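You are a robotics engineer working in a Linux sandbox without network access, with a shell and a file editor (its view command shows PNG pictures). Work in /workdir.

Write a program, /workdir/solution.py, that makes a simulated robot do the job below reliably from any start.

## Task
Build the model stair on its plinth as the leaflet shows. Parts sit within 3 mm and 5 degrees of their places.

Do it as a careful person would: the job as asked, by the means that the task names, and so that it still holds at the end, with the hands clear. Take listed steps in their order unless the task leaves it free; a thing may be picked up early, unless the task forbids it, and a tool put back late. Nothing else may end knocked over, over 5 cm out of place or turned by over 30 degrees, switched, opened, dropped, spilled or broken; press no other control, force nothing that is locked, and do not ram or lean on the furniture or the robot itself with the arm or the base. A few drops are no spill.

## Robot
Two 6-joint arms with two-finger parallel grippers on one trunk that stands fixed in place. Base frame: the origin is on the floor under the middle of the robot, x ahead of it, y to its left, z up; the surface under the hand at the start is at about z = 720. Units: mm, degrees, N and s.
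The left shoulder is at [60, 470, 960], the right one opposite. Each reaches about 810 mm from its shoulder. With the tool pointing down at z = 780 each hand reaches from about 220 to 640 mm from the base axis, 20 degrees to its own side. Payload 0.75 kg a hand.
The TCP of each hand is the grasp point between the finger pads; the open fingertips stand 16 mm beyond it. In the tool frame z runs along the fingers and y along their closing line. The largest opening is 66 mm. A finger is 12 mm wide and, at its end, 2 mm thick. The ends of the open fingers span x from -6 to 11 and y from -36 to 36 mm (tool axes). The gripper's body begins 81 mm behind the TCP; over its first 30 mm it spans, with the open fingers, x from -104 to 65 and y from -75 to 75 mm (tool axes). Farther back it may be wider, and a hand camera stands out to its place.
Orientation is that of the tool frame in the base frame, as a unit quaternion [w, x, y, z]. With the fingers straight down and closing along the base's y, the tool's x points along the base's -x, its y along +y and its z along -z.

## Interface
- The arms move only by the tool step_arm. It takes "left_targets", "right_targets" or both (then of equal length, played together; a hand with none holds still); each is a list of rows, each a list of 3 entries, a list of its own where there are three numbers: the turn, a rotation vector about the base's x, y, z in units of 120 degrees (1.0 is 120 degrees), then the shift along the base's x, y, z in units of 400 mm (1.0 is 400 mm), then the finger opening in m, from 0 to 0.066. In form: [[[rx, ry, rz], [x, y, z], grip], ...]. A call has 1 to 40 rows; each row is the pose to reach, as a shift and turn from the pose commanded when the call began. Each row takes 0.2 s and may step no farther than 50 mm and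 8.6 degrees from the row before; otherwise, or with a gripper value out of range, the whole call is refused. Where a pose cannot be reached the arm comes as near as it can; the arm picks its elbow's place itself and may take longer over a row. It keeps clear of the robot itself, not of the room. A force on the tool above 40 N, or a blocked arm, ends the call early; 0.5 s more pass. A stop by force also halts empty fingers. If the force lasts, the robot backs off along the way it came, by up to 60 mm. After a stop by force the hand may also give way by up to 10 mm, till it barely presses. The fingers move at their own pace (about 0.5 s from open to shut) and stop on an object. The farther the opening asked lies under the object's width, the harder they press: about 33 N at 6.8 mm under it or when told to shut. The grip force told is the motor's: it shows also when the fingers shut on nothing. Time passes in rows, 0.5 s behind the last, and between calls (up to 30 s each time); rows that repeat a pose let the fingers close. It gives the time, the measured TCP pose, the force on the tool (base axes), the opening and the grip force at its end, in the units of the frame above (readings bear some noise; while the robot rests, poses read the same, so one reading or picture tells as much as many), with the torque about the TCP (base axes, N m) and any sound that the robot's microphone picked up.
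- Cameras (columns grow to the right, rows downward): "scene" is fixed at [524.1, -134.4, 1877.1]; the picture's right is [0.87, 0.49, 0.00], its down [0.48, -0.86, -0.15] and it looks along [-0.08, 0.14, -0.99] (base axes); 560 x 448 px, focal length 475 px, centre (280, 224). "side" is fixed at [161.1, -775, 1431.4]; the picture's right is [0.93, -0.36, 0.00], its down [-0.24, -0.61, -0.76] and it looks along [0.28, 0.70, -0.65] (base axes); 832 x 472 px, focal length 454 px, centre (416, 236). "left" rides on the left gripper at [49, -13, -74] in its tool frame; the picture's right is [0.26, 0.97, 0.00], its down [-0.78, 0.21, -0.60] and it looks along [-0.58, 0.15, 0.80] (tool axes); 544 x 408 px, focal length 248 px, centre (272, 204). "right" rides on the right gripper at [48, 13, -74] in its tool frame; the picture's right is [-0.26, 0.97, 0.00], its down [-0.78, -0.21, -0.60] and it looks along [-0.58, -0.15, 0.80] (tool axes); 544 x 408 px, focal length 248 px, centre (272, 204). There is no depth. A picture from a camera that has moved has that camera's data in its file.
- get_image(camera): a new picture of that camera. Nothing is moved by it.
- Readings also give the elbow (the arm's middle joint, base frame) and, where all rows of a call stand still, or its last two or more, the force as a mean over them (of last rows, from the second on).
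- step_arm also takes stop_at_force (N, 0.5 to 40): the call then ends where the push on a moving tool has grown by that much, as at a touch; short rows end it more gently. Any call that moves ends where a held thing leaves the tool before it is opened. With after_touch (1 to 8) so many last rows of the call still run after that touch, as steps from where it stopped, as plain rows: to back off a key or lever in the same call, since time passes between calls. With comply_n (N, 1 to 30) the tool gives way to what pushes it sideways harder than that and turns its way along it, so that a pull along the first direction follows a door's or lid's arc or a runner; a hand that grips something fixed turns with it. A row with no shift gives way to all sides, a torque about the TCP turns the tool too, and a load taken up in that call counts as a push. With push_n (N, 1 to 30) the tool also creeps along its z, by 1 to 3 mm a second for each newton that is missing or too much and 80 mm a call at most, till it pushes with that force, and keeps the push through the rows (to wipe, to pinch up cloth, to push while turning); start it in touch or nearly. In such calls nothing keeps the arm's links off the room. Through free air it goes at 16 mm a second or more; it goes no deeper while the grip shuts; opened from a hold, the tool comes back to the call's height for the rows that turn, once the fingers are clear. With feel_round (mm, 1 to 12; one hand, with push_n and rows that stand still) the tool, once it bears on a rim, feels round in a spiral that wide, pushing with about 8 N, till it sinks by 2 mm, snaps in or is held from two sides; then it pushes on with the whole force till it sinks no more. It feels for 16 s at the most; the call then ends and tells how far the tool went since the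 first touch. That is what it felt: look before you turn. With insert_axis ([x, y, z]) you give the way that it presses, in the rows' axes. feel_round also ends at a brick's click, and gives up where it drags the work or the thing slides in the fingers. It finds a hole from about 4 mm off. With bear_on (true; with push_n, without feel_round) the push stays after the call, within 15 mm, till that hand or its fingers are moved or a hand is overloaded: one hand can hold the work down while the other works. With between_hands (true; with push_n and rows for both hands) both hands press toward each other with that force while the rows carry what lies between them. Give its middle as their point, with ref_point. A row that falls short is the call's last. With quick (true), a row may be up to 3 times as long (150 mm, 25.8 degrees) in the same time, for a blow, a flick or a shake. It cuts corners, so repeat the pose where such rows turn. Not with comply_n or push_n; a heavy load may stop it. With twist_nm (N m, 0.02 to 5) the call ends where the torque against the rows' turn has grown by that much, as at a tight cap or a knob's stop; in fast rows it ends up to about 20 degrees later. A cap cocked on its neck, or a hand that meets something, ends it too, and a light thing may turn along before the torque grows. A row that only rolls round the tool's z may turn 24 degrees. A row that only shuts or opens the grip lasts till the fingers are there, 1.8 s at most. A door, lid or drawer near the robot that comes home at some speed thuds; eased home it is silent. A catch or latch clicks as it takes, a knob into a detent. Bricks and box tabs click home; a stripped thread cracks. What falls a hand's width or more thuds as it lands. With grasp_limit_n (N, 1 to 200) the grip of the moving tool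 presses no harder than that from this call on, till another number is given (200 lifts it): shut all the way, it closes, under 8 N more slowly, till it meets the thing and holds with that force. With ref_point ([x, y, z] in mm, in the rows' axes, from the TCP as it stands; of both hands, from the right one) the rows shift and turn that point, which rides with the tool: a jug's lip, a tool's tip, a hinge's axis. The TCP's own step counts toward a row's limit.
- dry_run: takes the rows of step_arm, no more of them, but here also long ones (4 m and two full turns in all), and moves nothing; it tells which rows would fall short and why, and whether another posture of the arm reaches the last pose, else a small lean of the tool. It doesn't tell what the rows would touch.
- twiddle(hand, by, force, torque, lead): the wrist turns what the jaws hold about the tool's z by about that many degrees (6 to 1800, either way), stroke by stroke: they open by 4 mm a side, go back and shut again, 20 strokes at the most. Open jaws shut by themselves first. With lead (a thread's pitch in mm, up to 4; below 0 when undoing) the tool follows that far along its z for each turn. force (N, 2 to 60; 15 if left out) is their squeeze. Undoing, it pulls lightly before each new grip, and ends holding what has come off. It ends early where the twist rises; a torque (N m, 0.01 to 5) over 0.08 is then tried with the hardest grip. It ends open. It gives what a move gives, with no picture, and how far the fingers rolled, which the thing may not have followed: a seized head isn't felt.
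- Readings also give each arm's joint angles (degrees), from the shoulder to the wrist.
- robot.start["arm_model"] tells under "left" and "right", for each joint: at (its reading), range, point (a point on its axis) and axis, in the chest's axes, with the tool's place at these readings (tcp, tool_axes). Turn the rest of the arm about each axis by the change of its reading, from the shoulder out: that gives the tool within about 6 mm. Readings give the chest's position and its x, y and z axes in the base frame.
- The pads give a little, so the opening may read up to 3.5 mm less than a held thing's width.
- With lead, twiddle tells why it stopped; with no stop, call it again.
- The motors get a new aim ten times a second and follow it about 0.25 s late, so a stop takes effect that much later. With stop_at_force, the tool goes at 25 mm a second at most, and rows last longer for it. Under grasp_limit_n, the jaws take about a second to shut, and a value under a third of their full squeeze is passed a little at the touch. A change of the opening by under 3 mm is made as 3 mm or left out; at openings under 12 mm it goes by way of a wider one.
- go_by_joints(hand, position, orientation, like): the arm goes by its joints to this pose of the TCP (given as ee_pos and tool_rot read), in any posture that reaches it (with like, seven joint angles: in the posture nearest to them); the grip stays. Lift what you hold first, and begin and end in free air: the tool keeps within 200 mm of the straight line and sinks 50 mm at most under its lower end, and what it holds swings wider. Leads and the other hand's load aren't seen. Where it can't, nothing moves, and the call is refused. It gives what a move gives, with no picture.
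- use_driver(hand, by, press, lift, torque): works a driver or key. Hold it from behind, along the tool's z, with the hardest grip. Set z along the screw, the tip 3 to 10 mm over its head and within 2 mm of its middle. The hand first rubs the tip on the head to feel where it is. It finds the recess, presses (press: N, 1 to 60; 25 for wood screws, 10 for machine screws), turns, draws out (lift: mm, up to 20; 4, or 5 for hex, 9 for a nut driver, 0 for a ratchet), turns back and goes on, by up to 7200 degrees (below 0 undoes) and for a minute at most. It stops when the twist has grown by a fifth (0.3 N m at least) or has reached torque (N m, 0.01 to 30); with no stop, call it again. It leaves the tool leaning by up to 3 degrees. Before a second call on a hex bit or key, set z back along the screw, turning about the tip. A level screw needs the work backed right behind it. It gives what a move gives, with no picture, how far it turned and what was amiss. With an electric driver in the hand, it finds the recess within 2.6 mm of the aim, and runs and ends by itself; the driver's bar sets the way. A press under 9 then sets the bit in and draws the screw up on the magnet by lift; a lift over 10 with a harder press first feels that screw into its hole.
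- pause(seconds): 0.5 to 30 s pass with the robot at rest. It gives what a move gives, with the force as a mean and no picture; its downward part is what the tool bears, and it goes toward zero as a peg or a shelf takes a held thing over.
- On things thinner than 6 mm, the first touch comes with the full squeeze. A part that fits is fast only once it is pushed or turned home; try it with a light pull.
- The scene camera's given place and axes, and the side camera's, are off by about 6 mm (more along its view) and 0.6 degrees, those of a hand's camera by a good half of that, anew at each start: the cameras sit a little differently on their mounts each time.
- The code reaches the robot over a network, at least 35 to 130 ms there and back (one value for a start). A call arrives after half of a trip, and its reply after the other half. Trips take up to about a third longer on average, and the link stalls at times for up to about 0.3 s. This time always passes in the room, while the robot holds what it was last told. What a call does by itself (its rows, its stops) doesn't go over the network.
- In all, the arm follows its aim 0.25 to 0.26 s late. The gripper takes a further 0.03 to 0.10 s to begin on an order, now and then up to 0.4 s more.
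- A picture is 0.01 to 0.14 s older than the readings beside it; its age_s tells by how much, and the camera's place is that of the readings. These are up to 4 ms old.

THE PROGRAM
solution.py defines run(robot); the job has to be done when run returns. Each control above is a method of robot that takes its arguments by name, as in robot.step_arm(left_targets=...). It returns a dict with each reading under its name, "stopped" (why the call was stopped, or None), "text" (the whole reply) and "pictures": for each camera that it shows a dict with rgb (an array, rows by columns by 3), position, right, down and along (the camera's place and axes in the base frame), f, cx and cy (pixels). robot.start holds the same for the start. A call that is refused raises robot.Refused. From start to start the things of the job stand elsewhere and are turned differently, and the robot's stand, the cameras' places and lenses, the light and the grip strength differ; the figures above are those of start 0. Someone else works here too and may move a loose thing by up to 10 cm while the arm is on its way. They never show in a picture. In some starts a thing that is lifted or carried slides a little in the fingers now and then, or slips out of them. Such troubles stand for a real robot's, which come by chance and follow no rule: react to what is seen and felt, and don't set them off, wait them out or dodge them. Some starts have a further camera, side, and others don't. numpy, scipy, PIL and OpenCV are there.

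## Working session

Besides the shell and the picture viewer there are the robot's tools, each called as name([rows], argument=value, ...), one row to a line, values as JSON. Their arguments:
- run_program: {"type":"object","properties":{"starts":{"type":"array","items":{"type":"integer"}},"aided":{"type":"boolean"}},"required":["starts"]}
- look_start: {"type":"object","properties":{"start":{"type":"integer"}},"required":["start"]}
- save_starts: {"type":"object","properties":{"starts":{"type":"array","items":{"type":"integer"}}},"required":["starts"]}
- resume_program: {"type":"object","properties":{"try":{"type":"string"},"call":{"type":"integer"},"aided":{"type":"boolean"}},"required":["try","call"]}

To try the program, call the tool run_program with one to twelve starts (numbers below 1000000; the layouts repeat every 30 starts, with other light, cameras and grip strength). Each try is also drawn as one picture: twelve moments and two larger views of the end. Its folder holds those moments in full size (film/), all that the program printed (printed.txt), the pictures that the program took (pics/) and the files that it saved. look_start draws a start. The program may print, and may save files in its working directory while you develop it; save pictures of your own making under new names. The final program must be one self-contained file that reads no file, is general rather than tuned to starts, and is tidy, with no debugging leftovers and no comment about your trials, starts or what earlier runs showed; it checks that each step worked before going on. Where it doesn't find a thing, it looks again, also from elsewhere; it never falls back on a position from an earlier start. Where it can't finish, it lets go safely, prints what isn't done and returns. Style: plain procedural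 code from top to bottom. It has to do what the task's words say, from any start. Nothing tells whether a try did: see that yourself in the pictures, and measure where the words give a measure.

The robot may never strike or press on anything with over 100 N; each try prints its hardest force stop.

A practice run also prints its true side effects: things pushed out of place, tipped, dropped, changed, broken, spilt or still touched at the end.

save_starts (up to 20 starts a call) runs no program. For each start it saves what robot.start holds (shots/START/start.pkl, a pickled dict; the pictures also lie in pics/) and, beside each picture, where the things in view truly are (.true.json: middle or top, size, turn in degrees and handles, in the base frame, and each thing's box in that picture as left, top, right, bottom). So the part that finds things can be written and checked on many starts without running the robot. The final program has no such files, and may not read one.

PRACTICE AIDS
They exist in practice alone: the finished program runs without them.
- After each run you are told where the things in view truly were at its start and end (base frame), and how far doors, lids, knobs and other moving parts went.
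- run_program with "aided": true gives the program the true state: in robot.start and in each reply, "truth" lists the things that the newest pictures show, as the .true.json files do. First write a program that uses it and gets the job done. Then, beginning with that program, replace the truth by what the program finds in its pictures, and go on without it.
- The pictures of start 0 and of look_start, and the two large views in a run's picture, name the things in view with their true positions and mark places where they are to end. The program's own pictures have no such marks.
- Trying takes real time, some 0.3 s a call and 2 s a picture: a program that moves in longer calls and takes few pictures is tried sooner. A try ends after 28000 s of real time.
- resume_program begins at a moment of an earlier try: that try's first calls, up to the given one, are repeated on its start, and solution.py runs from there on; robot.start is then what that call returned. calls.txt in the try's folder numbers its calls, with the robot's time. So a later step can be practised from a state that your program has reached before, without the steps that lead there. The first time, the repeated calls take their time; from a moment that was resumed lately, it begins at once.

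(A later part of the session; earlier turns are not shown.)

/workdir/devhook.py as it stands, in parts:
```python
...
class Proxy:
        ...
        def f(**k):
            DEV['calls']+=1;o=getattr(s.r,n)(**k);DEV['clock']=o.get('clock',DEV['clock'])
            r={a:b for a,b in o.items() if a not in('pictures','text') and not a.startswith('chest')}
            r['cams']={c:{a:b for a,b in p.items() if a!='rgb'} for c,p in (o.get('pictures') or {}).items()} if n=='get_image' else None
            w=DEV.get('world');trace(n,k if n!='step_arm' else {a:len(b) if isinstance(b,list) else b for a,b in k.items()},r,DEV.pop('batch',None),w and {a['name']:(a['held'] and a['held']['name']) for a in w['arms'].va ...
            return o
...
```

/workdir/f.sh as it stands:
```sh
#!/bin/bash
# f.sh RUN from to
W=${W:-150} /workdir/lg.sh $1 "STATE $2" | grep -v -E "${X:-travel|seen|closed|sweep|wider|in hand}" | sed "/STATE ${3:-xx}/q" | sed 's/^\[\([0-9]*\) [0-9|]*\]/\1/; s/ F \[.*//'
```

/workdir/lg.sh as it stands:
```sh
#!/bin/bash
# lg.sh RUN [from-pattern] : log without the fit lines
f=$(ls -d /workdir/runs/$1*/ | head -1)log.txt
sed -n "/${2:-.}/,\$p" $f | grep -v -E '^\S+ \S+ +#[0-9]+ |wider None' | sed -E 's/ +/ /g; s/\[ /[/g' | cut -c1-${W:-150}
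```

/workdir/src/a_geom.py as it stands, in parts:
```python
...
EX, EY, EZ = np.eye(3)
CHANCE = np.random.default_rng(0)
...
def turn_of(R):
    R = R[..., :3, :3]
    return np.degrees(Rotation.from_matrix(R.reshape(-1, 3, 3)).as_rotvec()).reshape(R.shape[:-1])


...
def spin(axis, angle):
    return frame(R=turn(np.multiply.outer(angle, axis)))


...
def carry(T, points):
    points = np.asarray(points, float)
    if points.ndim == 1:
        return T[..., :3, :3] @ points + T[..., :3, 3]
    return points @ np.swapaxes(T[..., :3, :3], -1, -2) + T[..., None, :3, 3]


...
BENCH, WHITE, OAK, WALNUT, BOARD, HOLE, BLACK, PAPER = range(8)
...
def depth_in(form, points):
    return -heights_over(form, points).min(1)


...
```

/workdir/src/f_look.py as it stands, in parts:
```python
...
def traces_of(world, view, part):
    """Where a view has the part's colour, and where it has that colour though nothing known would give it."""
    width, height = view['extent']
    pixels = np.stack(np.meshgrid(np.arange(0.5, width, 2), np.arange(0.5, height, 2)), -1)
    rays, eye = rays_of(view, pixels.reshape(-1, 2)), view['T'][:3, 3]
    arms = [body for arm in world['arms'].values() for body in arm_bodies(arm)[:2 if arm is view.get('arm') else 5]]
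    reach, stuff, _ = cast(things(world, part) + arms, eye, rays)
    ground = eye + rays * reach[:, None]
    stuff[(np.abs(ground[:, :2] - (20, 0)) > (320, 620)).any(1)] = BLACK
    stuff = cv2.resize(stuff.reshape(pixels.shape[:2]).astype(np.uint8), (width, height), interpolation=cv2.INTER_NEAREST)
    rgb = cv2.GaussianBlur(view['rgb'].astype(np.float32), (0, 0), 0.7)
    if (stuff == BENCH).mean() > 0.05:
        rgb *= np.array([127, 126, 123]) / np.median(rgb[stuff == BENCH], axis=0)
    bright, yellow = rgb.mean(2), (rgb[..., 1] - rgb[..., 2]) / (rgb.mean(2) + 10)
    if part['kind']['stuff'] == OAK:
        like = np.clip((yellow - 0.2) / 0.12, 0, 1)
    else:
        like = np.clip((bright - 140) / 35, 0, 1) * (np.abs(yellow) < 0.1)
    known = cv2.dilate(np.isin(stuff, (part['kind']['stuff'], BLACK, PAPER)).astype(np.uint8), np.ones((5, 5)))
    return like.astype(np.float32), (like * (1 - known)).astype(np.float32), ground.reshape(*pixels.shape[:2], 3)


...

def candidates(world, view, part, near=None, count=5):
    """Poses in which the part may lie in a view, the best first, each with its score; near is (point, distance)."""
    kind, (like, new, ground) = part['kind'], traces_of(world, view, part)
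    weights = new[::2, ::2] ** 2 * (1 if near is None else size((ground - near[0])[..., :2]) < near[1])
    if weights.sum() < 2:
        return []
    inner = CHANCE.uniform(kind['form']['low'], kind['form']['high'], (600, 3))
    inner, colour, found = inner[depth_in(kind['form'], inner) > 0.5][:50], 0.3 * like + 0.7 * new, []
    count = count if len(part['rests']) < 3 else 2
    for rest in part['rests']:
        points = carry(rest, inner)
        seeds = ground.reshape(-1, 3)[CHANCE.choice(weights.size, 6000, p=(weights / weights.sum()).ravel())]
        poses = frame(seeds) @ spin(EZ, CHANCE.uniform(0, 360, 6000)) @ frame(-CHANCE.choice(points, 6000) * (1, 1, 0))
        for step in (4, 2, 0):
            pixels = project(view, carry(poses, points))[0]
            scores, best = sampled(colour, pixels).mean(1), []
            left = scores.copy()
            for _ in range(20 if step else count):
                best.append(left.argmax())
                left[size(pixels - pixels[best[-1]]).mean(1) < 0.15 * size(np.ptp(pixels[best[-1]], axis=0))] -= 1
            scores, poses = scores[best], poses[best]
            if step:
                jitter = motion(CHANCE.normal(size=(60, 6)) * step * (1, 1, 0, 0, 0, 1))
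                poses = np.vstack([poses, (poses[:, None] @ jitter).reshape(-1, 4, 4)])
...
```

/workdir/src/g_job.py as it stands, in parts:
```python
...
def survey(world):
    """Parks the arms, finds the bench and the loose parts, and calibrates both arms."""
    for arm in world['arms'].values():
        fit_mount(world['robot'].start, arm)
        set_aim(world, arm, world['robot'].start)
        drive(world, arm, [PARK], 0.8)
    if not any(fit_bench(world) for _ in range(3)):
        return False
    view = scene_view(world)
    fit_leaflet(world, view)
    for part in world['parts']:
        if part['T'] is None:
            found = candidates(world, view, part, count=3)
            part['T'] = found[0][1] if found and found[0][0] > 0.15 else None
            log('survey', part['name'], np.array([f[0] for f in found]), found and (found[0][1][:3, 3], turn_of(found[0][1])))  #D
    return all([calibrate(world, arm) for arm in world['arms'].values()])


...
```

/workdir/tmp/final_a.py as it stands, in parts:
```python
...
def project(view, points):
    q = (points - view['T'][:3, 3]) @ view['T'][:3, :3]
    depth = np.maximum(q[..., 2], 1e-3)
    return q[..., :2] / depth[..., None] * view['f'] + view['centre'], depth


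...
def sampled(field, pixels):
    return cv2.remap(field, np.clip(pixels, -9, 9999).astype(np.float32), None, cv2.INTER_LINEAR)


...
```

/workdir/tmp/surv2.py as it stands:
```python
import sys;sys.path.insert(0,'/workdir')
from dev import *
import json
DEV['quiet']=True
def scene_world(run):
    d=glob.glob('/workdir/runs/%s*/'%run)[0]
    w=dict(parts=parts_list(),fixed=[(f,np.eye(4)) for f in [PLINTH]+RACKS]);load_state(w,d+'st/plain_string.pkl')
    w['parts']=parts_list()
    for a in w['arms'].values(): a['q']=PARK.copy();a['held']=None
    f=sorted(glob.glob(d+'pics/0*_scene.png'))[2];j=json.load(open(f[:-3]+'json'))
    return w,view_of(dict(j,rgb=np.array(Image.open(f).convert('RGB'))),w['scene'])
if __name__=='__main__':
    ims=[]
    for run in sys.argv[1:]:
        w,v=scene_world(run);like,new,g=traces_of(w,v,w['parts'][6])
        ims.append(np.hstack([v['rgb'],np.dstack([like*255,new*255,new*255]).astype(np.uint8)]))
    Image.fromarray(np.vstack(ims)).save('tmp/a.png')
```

View /workdir/tmp/a.png

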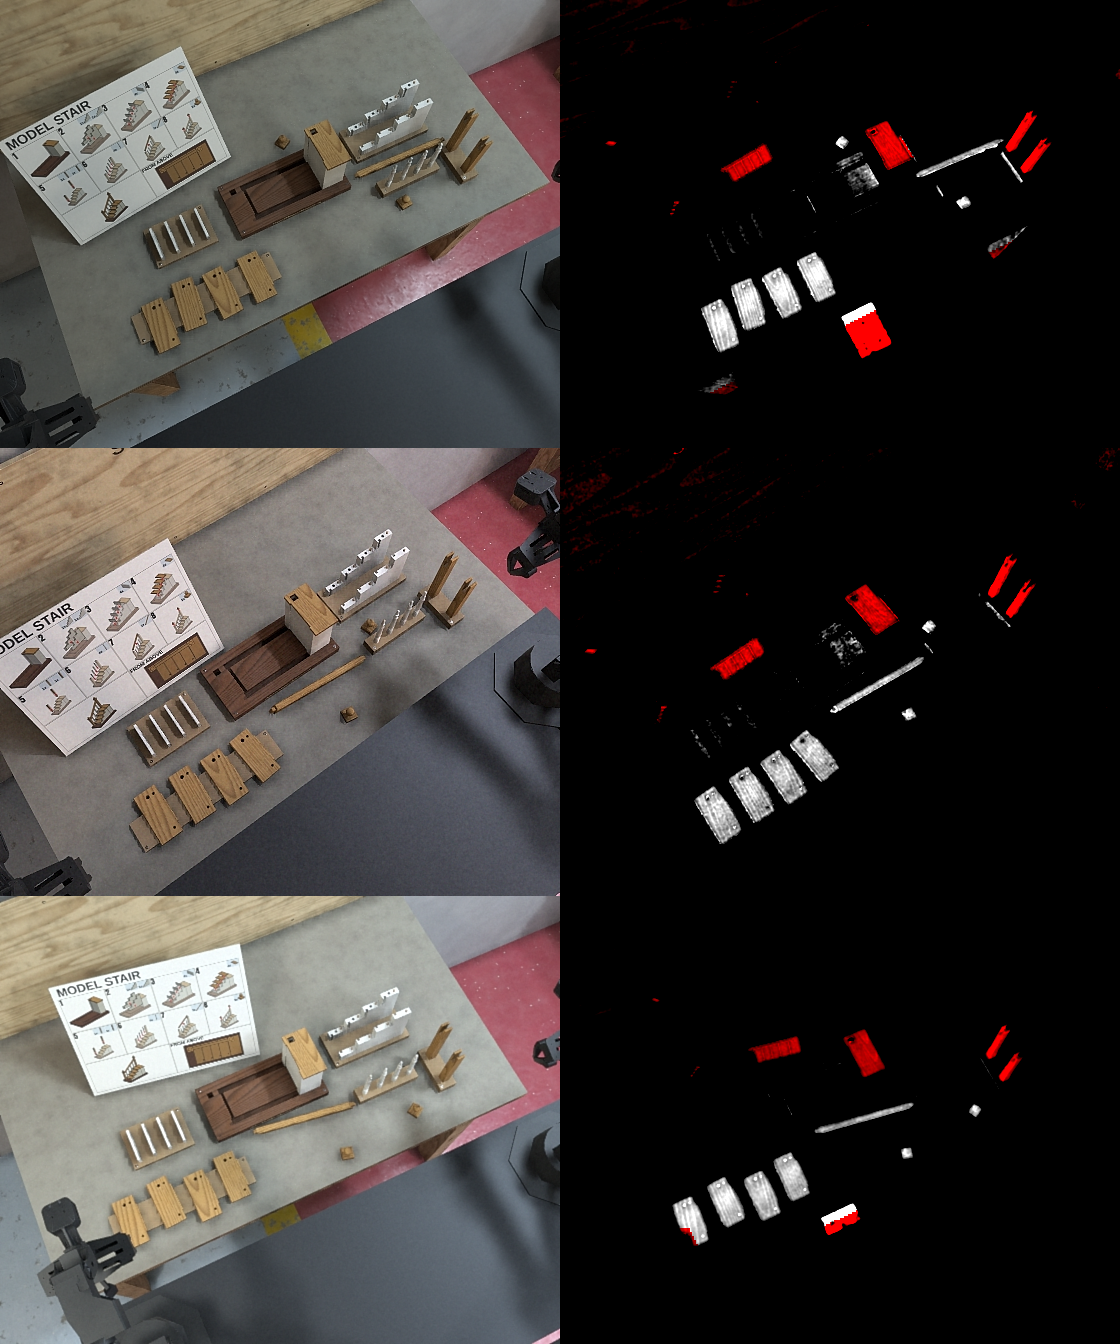

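```bash
cd /workdir && cat > tmp/surv3.py <<'E'
import sys;sys.path.insert(0,'/workdir/tmp')
from surv2 import *
for run in sys.argv[1:]:
    w,v=scene_world(run);out=[];t=time.time()
    for part in w['parts']:
        if part['T'] is None:
            found=candidates(w,v,part,count=3)
            part['T']=found[0][1] if found and found[0][0]>0.15 else None
            out.append('%.2f %d,%d@%d'%(found[0][0],*found[0][1][:2,3],turn_of(found[0][1])[2]) if found else 'none')
    print(run,'%.0fs'%(time.time()-t),' | '.join(out))
E
OMP_NUM_THREADS=1 python3 tmp/surv3.py 035_start10 035_start2 035_start9 035_start12; diff old/v4/f_look.py src/f_look.py; diff old/v3/f_look.py old/v4/f_look.py | head -80
```

```text
035_start10 6s 0.65 -170,230@2 | 0.68 -172,146@0 | 0.17 -187,343@-99 | 0.15 -146,351@-89 | 0.55 -53,-316@177 | 0.00 -295,86@167 | 0.00 -295,98@75
035_start2 6s 0.08 -157,269@-92 | 0.54 -148,378@0 | 0.13 -144,268@85 | 0.54 -163,146@4 | 0.63 -111,-60@-4 | 0.04 -151,303@-74 | 0.21 -133,288@79
035_start9 6s 0.57 -153,302@3 | 0.54 -175,220@0 | 0.54 -162,393@0 | 0.50 -162,141@0 | 0.45 -104,-81@171 | 0.00 -291,74@178 | 0.00 -294,74@72
035_start12 6s 0.64 -148,396@-1 | 0.59 -161,308@-1 | 0.36 -163,141@179 | 0.50 -158,214@-3 | 0.52 -130,-59@3 | 0.53 -61,-198@144 | 0.51 88,167@24
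22a23
>     """A new picture from a hand. The pose told with it differs a little from the arm's reading; that skew is noted."""
24c25,26
<     arm['q'] = joints_of(inverse(frame(SHOULDERS[arm['name']])) @ camera_of(picture) @ inverse(arm['read_mount']))
---
>     T = inverse(frame(SHOULDERS[arm['name']])) @ camera_of(picture) @ inverse(arm['read_mount'])
>     arm.update(q=joints_of(T), skew=(arm['skew'] + gap(inverse(arm['read']) @ T, np.eye(4))) / 2)
135c137
<     posts = viewpoints(world, watcher, points, (100 + span / 4, 300 + span / 4), part, None, swept)[:14]
---
>     posts = viewpoints(world, watcher, points, (100 + span / 4, 300 + span / 4), part, (), swept)[:14]
255a258
>     count = count if len(part['rests']) < 3 else 2
264c267
<             for _ in range(4 * count if step else count):
---
>             for _ in range(20 if step else count):
271,273c274,275
<         found += [(score, pose @ rest) for score, pose in zip(scores, poses) if score > 0.25]
<     found = [T for _, T in sorted(found, key=lambda entry: -entry[0])[:2 * count]]
<     found += [motion(180 * np.eye(6)[5], carry(T, kind['middle'])) @ T for T in found[:len(part['rests'])]]
---
>         poses = poses[scores > 0.25]
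>         found += list(np.vstack([poses, poses[:1] @ spin(EZ, 180)]) @ rest)
287c289
<             match *= 0.6 + 0.5 * settle([some(edges, edges['rim'])], pivot, FIT_FLOOR, x, (0.8,), x)[2]
---
>             match *= 0.6 + 0.6 * settle([some(edges, edges['rim'])], pivot, FIT_FLOOR, x, (0.8,), x)[2]
9a10,11
> BEARING = {name: block_diag(np.kron(np.diag(side), variances(*[0] * 18, 0.3, 0.3, 0.3, 0.1, 0.1, 0.1)),
>                             variances(0.4, 0.1, 0.4, 0.3, 0.7, 0.3)) for name, side in zip(SHOULDERS, np.eye(2))}
133c135
<     posts = viewpoints(world, watcher, points, (100 + span / 4, 240 + span / 4), part, None, swept)[:14]
---
>     posts = viewpoints(world, watcher, points, (100 + span / 4, 300 + span / 4), part, None, swept)[:14]
228a231,247
> def fit_ends(world, view, part, T):
>     """Slides the handrail along its length until its two ends, which differ, fit a view best; gives the pose and their match."""
>     pivot, matches = T[:3, 3], []
>     for trials in (np.outer(np.arange(-30, 30), np.r_[T[:3, 1], 0, 0, 0]), np.zeros((1, 6))):
>         part['T'] = T
>         edges = edges_in(world, view, part)
>         along = carry(inverse(T), edges['points'])[:, 1] - part['kind']['middle'][1]
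>         ends = [some(edges, edges['sure'] & (side * along > 105)) for side in (1, -1)]
>         ends = [end for end in ends if len(end['points']) > 5]
>         if not ends:
>             return T, 0
>         start = trials[sum(scan(end, pivot, trials, 1.2) for end in ends).argmax()]
>         x, _, match = settle(ends, pivot, variances(1, 1, 0.7, 0.3, 0.3, 0.3), start, mean=start)
>         T = motion(x, pivot) @ T
>     return T, match * (0.5 + len(ends) / 4)
> 
> 
268a288,290
>         if match and part['name'] == 'handrail':
>             T, ends = fit_ends(world, view, part, T)
>             match *= 0.25 + ends
```

```bash
cd /workdir && cat > tmp/surv4.py <<'E'
import sys;sys.path.insert(0,'/workdir/tmp')
import dev
from surv2 import *
src=open('/workdir/src/f_look.py').read();src=src[src.index('def candidates'):]
src=src.replace("        poses = poses[scores > 0.25]\n","        print([('%.2f %d,%d@%d'%(s,*T[:2,3],turn_of(T)[2])) for s,T in zip(scores,poses)])\n        poses = poses[scores > 0.25]\n")
exec(src,dev.__dict__)
w,v=scene_world('035_start2')
for i in range(6):
    found=dev.candidates(w,v,w['parts'][6],count=3);print('   ',['%.2f %d,%d@%d'%(f[0],*f[1][:2,3],turn_of(f[1])[2]) for f in found])
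E
OMP_NUM_THREADS=1 python3 tmp/surv4.py
```

```text
['0.72 -146,375@1', '0.69 -152,300@-2', '0.69 -147,381@-172']
    ['0.57 -148,378@0', '0.56 -153,300@-1', '0.35 -149,379@-178', '0.34 -148,379@-179']
['0.71 -149,302@0', '0.70 -150,380@-1', '0.69 -157,298@175']
    ['0.57 -148,378@0', '0.54 -153,300@-1', '0.35 -153,300@178', '0.35 -153,300@178']
['0.74 -140,378@-1', '0.74 -152,301@-2', '0.73 -152,299@173']
    ['0.61 -148,378@0', '0.60 -153,300@-1', '0.37 -153,300@177', '0.36 -148,379@-179']
['0.74 -141,346@-100', '0.74 -157,262@78', '0.73 -143,379@1']
    ['0.58 -148,378@0', '0.08 -139,350@-97', '0.06 -140,348@80', '0.05 -159,260@77']
['0.72 -143,271@-94', '0.72 -157,148@2', '0.71 -146,381@-177']
    ['0.56 -163,146@4', '0.36 -148,379@-179', '0.12 -144,268@85', '0.11 -145,269@-94']
['0.77 -154,301@-175', '0.75 -149,382@-179', '0.73 -165,148@-177']
    ['0.55 -154,299@-1', '0.38 -153,300@178', '0.36 -148,379@-179', '0.35 -163,147@-175']
```

```bash
cd /workdir && python3 - <<'E'
def sub(f,a,b,n=1):
    s=open(f).read();assert s.count(a)>=1,(f,a);open(f,'w').write(s.replace(a,b,n))
F='src/f_look.py';G='src/g_job.py'
sub(F,"    stuff[(np.abs(ground[:, :2] - (20, 0)) > (320, 620)).any(1)] = BLACK\n","    stuff[(ground[:, 2] < -3) | (ground[:, 0] > 340)] = BLACK\n")
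sub(F,'''    inner = CHANCE.uniform(kind['form']['low'], kind['form']['high'], (600, 3))
    inner, colour, found = inner[depth_in(kind['form'], inner) > 0.5][:50], 0.3 * like + 0.7 * new, []
''','''    inner = kind['form']['low'] + np.outer(np.arange(900), (0.8192, 0.671, 0.5497)) % 1 * (kind['form']['high'] - kind['form']['low'])
    inner, colour, found = inner[depth_in(kind['form'], inner) > 0.5][:60], 0.3 * like + 0.7 * new, []
    square = np.clip(1.5 * carry(spin(EZ, np.arange(0, 360, 15)), EX), -1, 1)
''')
sub(F,'''        points = carry(rest, inner)
''','''        points, corners = carry(rest, inner), carry(rest, kind['form']['corners'])
        around = (corners.max(0) + corners.min(0) + square * (np.ptp(corners, axis=0) + 12)) / 2
''')
sub(F,"scores, best = sampled(colour, pixels).mean(1), []","scores, best = sampled(colour, pixels).mean(1) - sampled(new, project(view, carry(poses, around))[0]).mean(1) / 2, []")
sub(F,"poses = poses[scores > 0.25]","poses = poses[scores > 0.18]")
sub(F,"poses[:1] @ spin(EZ, 180)","poses[:count // 3 + 1] @ spin(EZ, 180)")
sub(F,"    pivot, matches = T[:3, 3], []\n","    pivot = T[:3, 3]\n")
sub(G,'''    for part in world['parts']:
        if part['T'] is None:
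            found = candidates(world, view, part, count=3)''','''    for part in 2 * world['parts']:
        if part['T'] is None:
            found = candidates(world, view, part, count=3)''')
sub(G,"found[0][0] > 0.15 else None","found[0][0] > 0.22 else None")
E
sed -i 's/found\[0\]\[0\]>0.15/found[0][0]>0.22/' tmp/surv3.py; R=$(ls runs | grep -E '^03[345]'); OMP_NUM_THREADS=1 python3 tmp/surv3.py $(echo "$R" | head -7) > tmp/o1 & OMP_NUM_THREADS=1 python3 tmp/surv3.py $(echo "$R" | tail -7); wait; cat tmp/o1
```

```text
034_start7 7s 0.61 -177,380@0 | 0.61 -161,300@3 | 0.60 -163,225@0 | 0.60 -152,143@-5 | 0.58 -184,-97@151 | 0.46 -196,-300@-65 | 0.41 -52,-241@-72
035_start10 7s 0.62 -172,146@0 | 0.63 -176,383@0 | 0.62 -170,230@2 | 0.63 -160,309@-4 | 0.42 -53,-314@177 | 0.55 -162,-254@95 | 0.50 120,-64@-154
035_start12 7s 0.61 -148,395@-1 | 0.59 -161,308@-1 | 0.50 -158,214@-3 | 0.57 -163,140@0 | 0.52 -130,-58@3 | 0.50 88,167@26 | 0.49 -61,-198@-33
035_start2 8s 0.59 -148,378@0 | 0.58 -153,300@-1 | 0.57 -163,146@4 | 0.57 -162,224@0 | 0.63 -112,-72@175 | 0.47 -65,-254@-70 | 0.49 -210,-77@78
035_start3 7s 0.57 -160,393@4 | 0.55 -147,136@0 | 0.53 -167,301@4 | 0.48 -175,216@-2 | 0.37 -87,-47@1 | 0.44 -165,-132@116 | 0.36 -205,-287@-178
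035_start8 7s 0.63 -172,394@6 | 0.60 -158,297@0 | 0.55 -151,217@5 | 0.55 -162,142@0 | 0.44 -105,-35@-1 | 0.46 -154,13@-117 | 0.41 -200,-153@-62
035_start9 7s 0.58 -153,302@3 | 0.55 -174,220@0 | 0.53 -162,393@0 | 0.53 -162,141@0 | 0.50 -104,-82@171 | 0.41 -198,-330@27 | 0.40 -225,-129@-18
033_start1 7s 0.65 -163,392@0 | 0.60 -168,302@7 | 0.58 -159,223@1 | 0.55 -163,140@0 | 0.54 -107,-34@-2 | 0.43 -193,-206@22 | 0.31 45,166@37
033_start6 7s 0.65 -164,387@7 | 0.62 -158,295@-2 | 0.62 -164,140@2 | 0.60 -166,216@-2 | 0.51 -121,-69@178 | 0.45 -205,-68@-157 | 0.39 -204,43@21
034_start0 7s 0.55 -175,394@4 | 0.54 -169,316@6 | 0.51 -165,228@-13 | 0.49 -163,140@0 | 0.41 -159,-63@16 | 0.39 -213,-254@-65 | 0.41 -239,-478@-39
034_start11 8s 0.62 -160,303@2 | 0.62 -160,384@-2 | 0.62 -163,141@8 | 0.54 -164,224@-1 | 0.56 111,60@-175 | 0.48 -171,-141@-5 | 0.44 -145,53@-19
034_start14 7s 0.66 -166,395@-6 | 0.62 -165,298@0 | 0.58 -163,141@0 | 0.57 -158,223@-3 | 0.60 -148,-50@-7 | 0.47 -223,-264@8 | 0.41 -47,-224@-25
034_start4 7s 0.64 -163,393@0 | 0.63 -151,142@5 | 0.59 -156,318@-4 | 0.57 -158,235@-1 | 0.54 -124,-72@-179 | 0.44 -248,161@82 | 0.41 -234,-321@0
034_start5 7s 0.53 -165,391@-2 | 0.54 -173,298@-5 | 0.54 -175,221@0 | 0.52 -158,153@0 | 0.47 -153,-93@178 | 0.46 -221,-275@-40 | 0.38 -53,-252@39
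```

```bash
cd /workdir && X="travel|wider" ./f.sh 035_start12 "handrail" | grep -v '#' | cut -c1-190 | head -90
```

```text
814 STATE handrail call 814
818 inspect handrail [0.76 0.76 0.55 0.35 0.23 0.22] [0.01 -0.5 3.42] [-130.66 -57.92 0.64]
818 PLAN handrail 0 0 8.38 left at [0. 78. 6.] dir [0. -0.5 -0.9] cl [-1. 0. -0.]
828 seen handrail [0.2 0.05 0.05 -0.07 -0.18 -0.16]
829 closed 14.9 for 15.8 tool moved [-0.36 -1.08 0.26 -0.21 -0.17 -0.21]
831 in hand 0.76 [-1.01 0.04 -0.47 0.12 0.54 -0.2 ] 14.9
831 PLAN handrail 0.12 0 2.95 left at [0. 77. 6.] dir [-0. -0.5 -0.9] cl [-1. 0. 0.]
832 posts [1.49 1.96 1.95 1.75 1.64 1.62 1.49 1.61 1.6 1.88 1.81 1.66 1.54 1.71]
835 at 0.65 [1.23 1.31 70.02 1.08 3.75 -2.35]
838 at 0.58 [1.04 1.05 50.81 -0.12 0.42 -0.24]
842 lower 0 40.14 0.57 h 39.61 off [-0.66 -0.03 39.43 0.1 0.06 0.03]
845 lower 0 31.61 0.59 h 33.84 off [1.08 -0.21 33.73 0.06 -0.16 0.2 ]
848 lower 0 25.84 0.58 h 24.93 off [0.62 0.69 24.71 0.12 0.24 0.2 ]
851 lower 0 16.93 0.61 h 22.78 off [0.27 -0.09 22.06 -0.42 -0.02 0.02]
854 lower 1 14.78 0.59 h 19.89 off [-0.67 0.45 18.32 -0.91 -0.03 -0.05]
857 lower 2 11.89 0.59 h 18.95 off [-1.03 0.74 15.62 -1.95 -0.02 -0.31]
860 lower 3 10.95 0.6 h 18.08 off [-1.27 0.53 15.04 -1.78 -0.04 -0.24]
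863 at 0.55 [-0.62 -2.49 37.7 9.03 1.18 -0.37]
866 at 0.57 [0.41 -2.27 38.29 8.5 -0.33 0.13]
870 lower 0 35.81 0.56 h 40.08 off [0.37 -3.33 32.15 4.47 0.12 0.09]
873 lower 0 32.08 0.57 h 31.12 off [-0.72 -3.4 27.48 2.08 0.54 0.62]
876 lower 0 23.12 0.61 h 23.65 off [-0.33 -1.92 23.21 0.25 0.33 0.09]
879 lower 0 15.65 0.6 h 21.36 off [-0.21 -1.84 20.78 -0.33 0.49 -0.02]
882 lower 1 13.36 0.62 h 21.23 off [0.39 -1.97 20.42 -0.47 0.22 -0.06]
885 lower 2 13.23 0.6 h 20.42 off [-0.31 -1.79 18.86 -0.91 0.38 0.05]
888 lower 3 12.42 0.6 h 19.57 off [-0.47 -1.46 17.52 -1.19 0.49 0.24]
891 at 0.58 [0.88 -1.5 39.06 9.58 0.66 -0.47]
894 at 0.56 [3. -2.73 39.9 9.05 0.95 0.29]
898 lower 0 35.94 0.58 h 42.17 off [1.47 -2.98 33.14 5.05 2.25 0. ]
901 at 0.56 [1.95 -2.02 41.19 9.01 2.24 0.35]
901 PLAN handrail 1.12 0 8.64 left at [0. 73. 8.] dir [0.1 -1. -0.2] cl [-1. -0. -0.] -> right at [1. -2. 8.] dir [0.9 0.5 0. ] cl [-0. 0.
907 PLAN handrail 2.12 0 8.55 left at [0. 73. 8.] dir [0.1 -1. -0.2] cl [-1. -0. -0.] -> right at [1. -42. 8.] dir [0.9 0.3 0. ] cl [-0. 0
912 PLAN handrail 3.12 0 7.86 left at [0. 73. 8.] dir [0.1 -1. -0.2] cl [-1. -0. -0.] -> right at [1. -2. 8.] dir [0.9 0.5 0. ] cl [-0. 0.
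912 SET DOWN handrail (array([-192.24, 28.57, 130.93]), array([55.68, 69.03, 77.91]))
923 inspect handrail [0.18 0.09 0.09 0.08 0.08 0.08] [-106.88 126.11 -19.36] [-102.21 32.51 78.23]
925 scene handrail [(np.float64(0.33), array([-124., 23., 59.])), (np.float64(0.27), array([-119., 32., 57.])), (np.float64(0.27), array([
927 inspect handrail [0.26 0.24 0.23 0.22 0.21 0.21] [121.05 110.29 20.8 ] [-183.31 41.12 48.79]
929 inspect handrail [0.59 0.53 0.42 0.28 0.23 0.22] [114.34 114.35 24.61] [-119.39 30.24 74.79]
931 inspect handrail [0.34 0.24 0.22 0.21 0.17 0.16] [-111.29 117.87 -25.34] [-120.59 39.98 76.28]
933 inspect handrail [0.66 0.6 0.43 0.4 0.38 0.38] [114.95 116.47 23.48] [-115.53 31.82 72.95]
935 inspect handrail [0.42 0.39 0.37 0.37 0.3 0.29] [-40.69 0.68 78.85] [-124.11 32.99 44.73]
938 inspect handrail [0.28 0.23 0.23 0.2 0.18 0.17] [-61.6 159.13 2.97] [-88.12 -33.26 58.69]
942 inspect handrail [0.39 0.32 0.28 0.26 0.12 0.11] [-5.94 -10.52 -70. ] [-90.95 58.9 35.57]
945 inspect handrail [0.18 0.13 0.11 0.1 0.08 0.07] [151.11 95.82 18.84] [-156.95 59.66 72.64]
947 sweep handrail [-192.24 28.57 39.28] [(np.float64(0.05), array([-172., 14., 25.])), (np.float64(0.04), array([-196., 70., 55.])), (np.
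949 sweep handrail [-160. 0. 0.] [(np.float64(0.22), array([-122., 31., 66.])), (np.float64(0.18), array([-121., 34., 69.])), (np.float64(
951 inspect handrail [0.51 0.47 0.17 0.16 0.14 0.12] [116.04 110.58 23.35] [-114.97 36.92 77.26]
953 inspect handrail [0.53 0.48 0.42 0.4 0.39 0.39] [-39.93 1.25 79.67] [-114.23 33.38 45.4 ]
956 inspect handrail [0.15 0.12 0.12 0.11 0.11 0.1 ] [-70.58 -29.94 -112.7 ] [-147.78 44.75 56.56]
958 sweep handrail [-50. 0. 0.] [(np.float64(0.0), array([-78., 117., 46.])), (np.float64(0.0), array([-97., 131., 39.])), (np.float64(0.0
960 sweep handrail [-160. 210. 0.] [(np.float64(0.44), array([-130., -16., 45.])), (np.float64(0.4), array([-136., 6., 31.])), (np.float64
963 inspect handrail [0.27 0.13 0.12 0.12 0.12 0.12] [113.38 121.8 17.99] [-129.15 36.65 58.48]
966 inspect handrail [0.12 0.12 0.1 0.1 0.09 0.08] [-79.34 120.49 14.42] [-174.63 71.19 71.97]
968 sweep handrail [-50. 210. 0.] [(np.float64(0.53), array([-157., -69., 14.])), (np.float64(0.53), array([-157., -70., 14.])), (np.float
971 inspect handrail [0.13 0.12 0.06 0.06 0.06 0.06] [49.82 59.22 -60.2 ] [-116. 60.83 33.96]
973 sweep handrail [-160. -210. 0.] [(np.float64(0.18), array([-139., 117., 23.])), (np.float64(0.17), array([-149., 113., 16.])), (np.flo
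976 sweep handrail [60. 0. 0.] [(np.float64(0.12), array([-125., -75., 31.])), (np.float64(0.12), array([-67., -132., 43.])), (np.float64(
979 sweep handrail [-50. -210. 0.] [(np.float64(0.01), array([-65., -339., 23.])), (np.float64(0.01), array([-123., -331., 24.])), (np.flo
982 sweep handrail [60. 210. 0.] [(np.float64(0.0), array([11., 230., 53.])), (np.float64(0.0), array([7., 217., 73.])), (np.float64(0.0),
985 sweep handrail [60. -210. 0.] []
987 scene handrail [(np.float64(0.29), array([-128., 32., 69.])), (np.float64(0.28), array([-107., 33., 62.])), (np.float64(0.27), array([
989 inspect handrail [0.45 0.23 0.22 0.22 0.22 0.21] [110.3 110.45 25.12] [-122.01 38.63 80. ]
991 inspect handrail [0.38 0.36 0.32 0.3 0.24 0.24] [-38.87 2.29 81.3 ] [-120.74 34.65 44.22]
994 inspect handrail [0.18 0.17 0.17 0.16 0.15 0.15] [-95.82 101.46 9.83] [-111.38 46.75 85.35]
996 inspect handrail [0.59 0.37 0.31 0.3 0.27 0.27] [112.65 111.21 24.47] [-117.8 39.11 79.37]
998 inspect handrail [0.48 0.45 0.43 0.34 0.34 0.33] [114.03 114.26 25.13] [-116.61 30.56 74.99]
1000 inspect handrail [0.11 0.1 0.1 0.09 0.09 0.09] [149.68 94.72 18.14] [-164.73 66.57 71.47]
1002 sweep handrail [-192.24 28.57 39.28] [(np.float64(0.21), array([-153., 43., 66.])), (np.float64(0.18), array([-182., 48., 56.])), (np
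1004 inspect handrail [0.46 0.4 0.35 0.27 0.24 0.23] [113.09 111.13 23.81] [-117.67 39.07 81.31]
1006 inspect handrail [0.5 0.37 0.37 0.3 0.28 0.25] [113.82 113.02 25.86] [-119.04 32.07 70.26]
1008 inspect handrail [0.39 0.35 0.28 0.19 0.18 0.14] [121.5 107.36 19.83] [-107.37 36.08 79.57]
1010 inspect handrail [0.4 0.4 0.35 0.32 0.31 0.3 ] [114.21 118.53 20.15] [-113.73 33.26 70.27]
1012 sweep handrail [-160. 0. 0.] [(np.float64(0.29), array([-134., 29., 74.])), (np.float64(0.28), array([-134., 31., 69.])), (np.float64
1014 inspect handrail [0.63 0.62 0.61 0.53 0.48 0.44] [112.77 111.04 24.94] [-120.23 32.82 72.1 ]
1016 inspect handrail [0.46 0.45 0.44 0.4 0.4 0.34] [-141.8 -50.49 -64.6 ] [-154.82 -67.85 13.13]
1019 inspect handrail [0.07 0.07 0.07 0.07 0.06 0.05] [148.54 -100.25 2.03] [-171.71 47.52 28.37]
1022 sweep handrail [-50. 0. 0.] [(np.float64(0.13), array([-148., 30., 54.])), (np.float64(0.11), array([-135., 33., 40.])), (np.float64(
1024 sweep handrail [-160. 210. 0.] [(np.float64(0.62), array([-155., -69., 14.])), (np.float64(0.54), array([-155., -68., 15.])), (np.flo
1027 inspect handrail [0.25 0.2 0.18 0.17 0.16 0.15] [106.11 137.37 13.78] [-114.74 52.5 51.14]
1030 inspect handrail [0.16 0.14 0.13 0.13 0.1 0.08] [120.49 109.55 20.29] [-117.84 36.01 74.88]
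1032 sweep handrail [-50. 210. 0.] [(np.float64(0.43), array([-167., -76., 7.])), (np.float64(0.33), array([-158., -85., 8.])), (np.float6
1035 inspect handrail [0.22 0.21 0.2 0.19 0.19 0.19] [-92.22 -146.81 -8.18] [-117.4 70.8 34.16]
1037 sweep handrail [-160. -210. 0.] [(np.float64(0.3), array([-149., 109., 22.])), (np.float64(0.25), array([-149., 108., 23.])), (np.flo
1040 inspect handrail [0.13 0.12 0.11 0.11 0.11 0.1 ] [121.53 109.81 17.79] [-128.9 35.25 70.29]
1042 sweep handrail [60. 0. 0.] [(np.float64(0.04), array([-53., 93., 61.])), (np.float64(0.01), array([-66., 94., 50.])), (np.float64(0.0
1045 sweep handrail [-50. -210. 0.] [(np.float64(0.13), array([-94., 212., 25.])), (np.float64(0.12), array([-125., 158., 12.])), (np.floa
1048 sweep handrail [60. 210. 0.] [(np.float64(0.01), array([-69., 133., 28.])), (np.float64(0.0), array([-57., 145., 30.])), (np.float64(
1051 sweep handrail [60. -210. 0.] [(np.float64(0.0), array([-6., -295., 24.])), (np.float64(0.0), array([-22., -301., 30.])), (np.float64
1052 FINISHED ['handrail', 'lower cap', 'upper cap']
```

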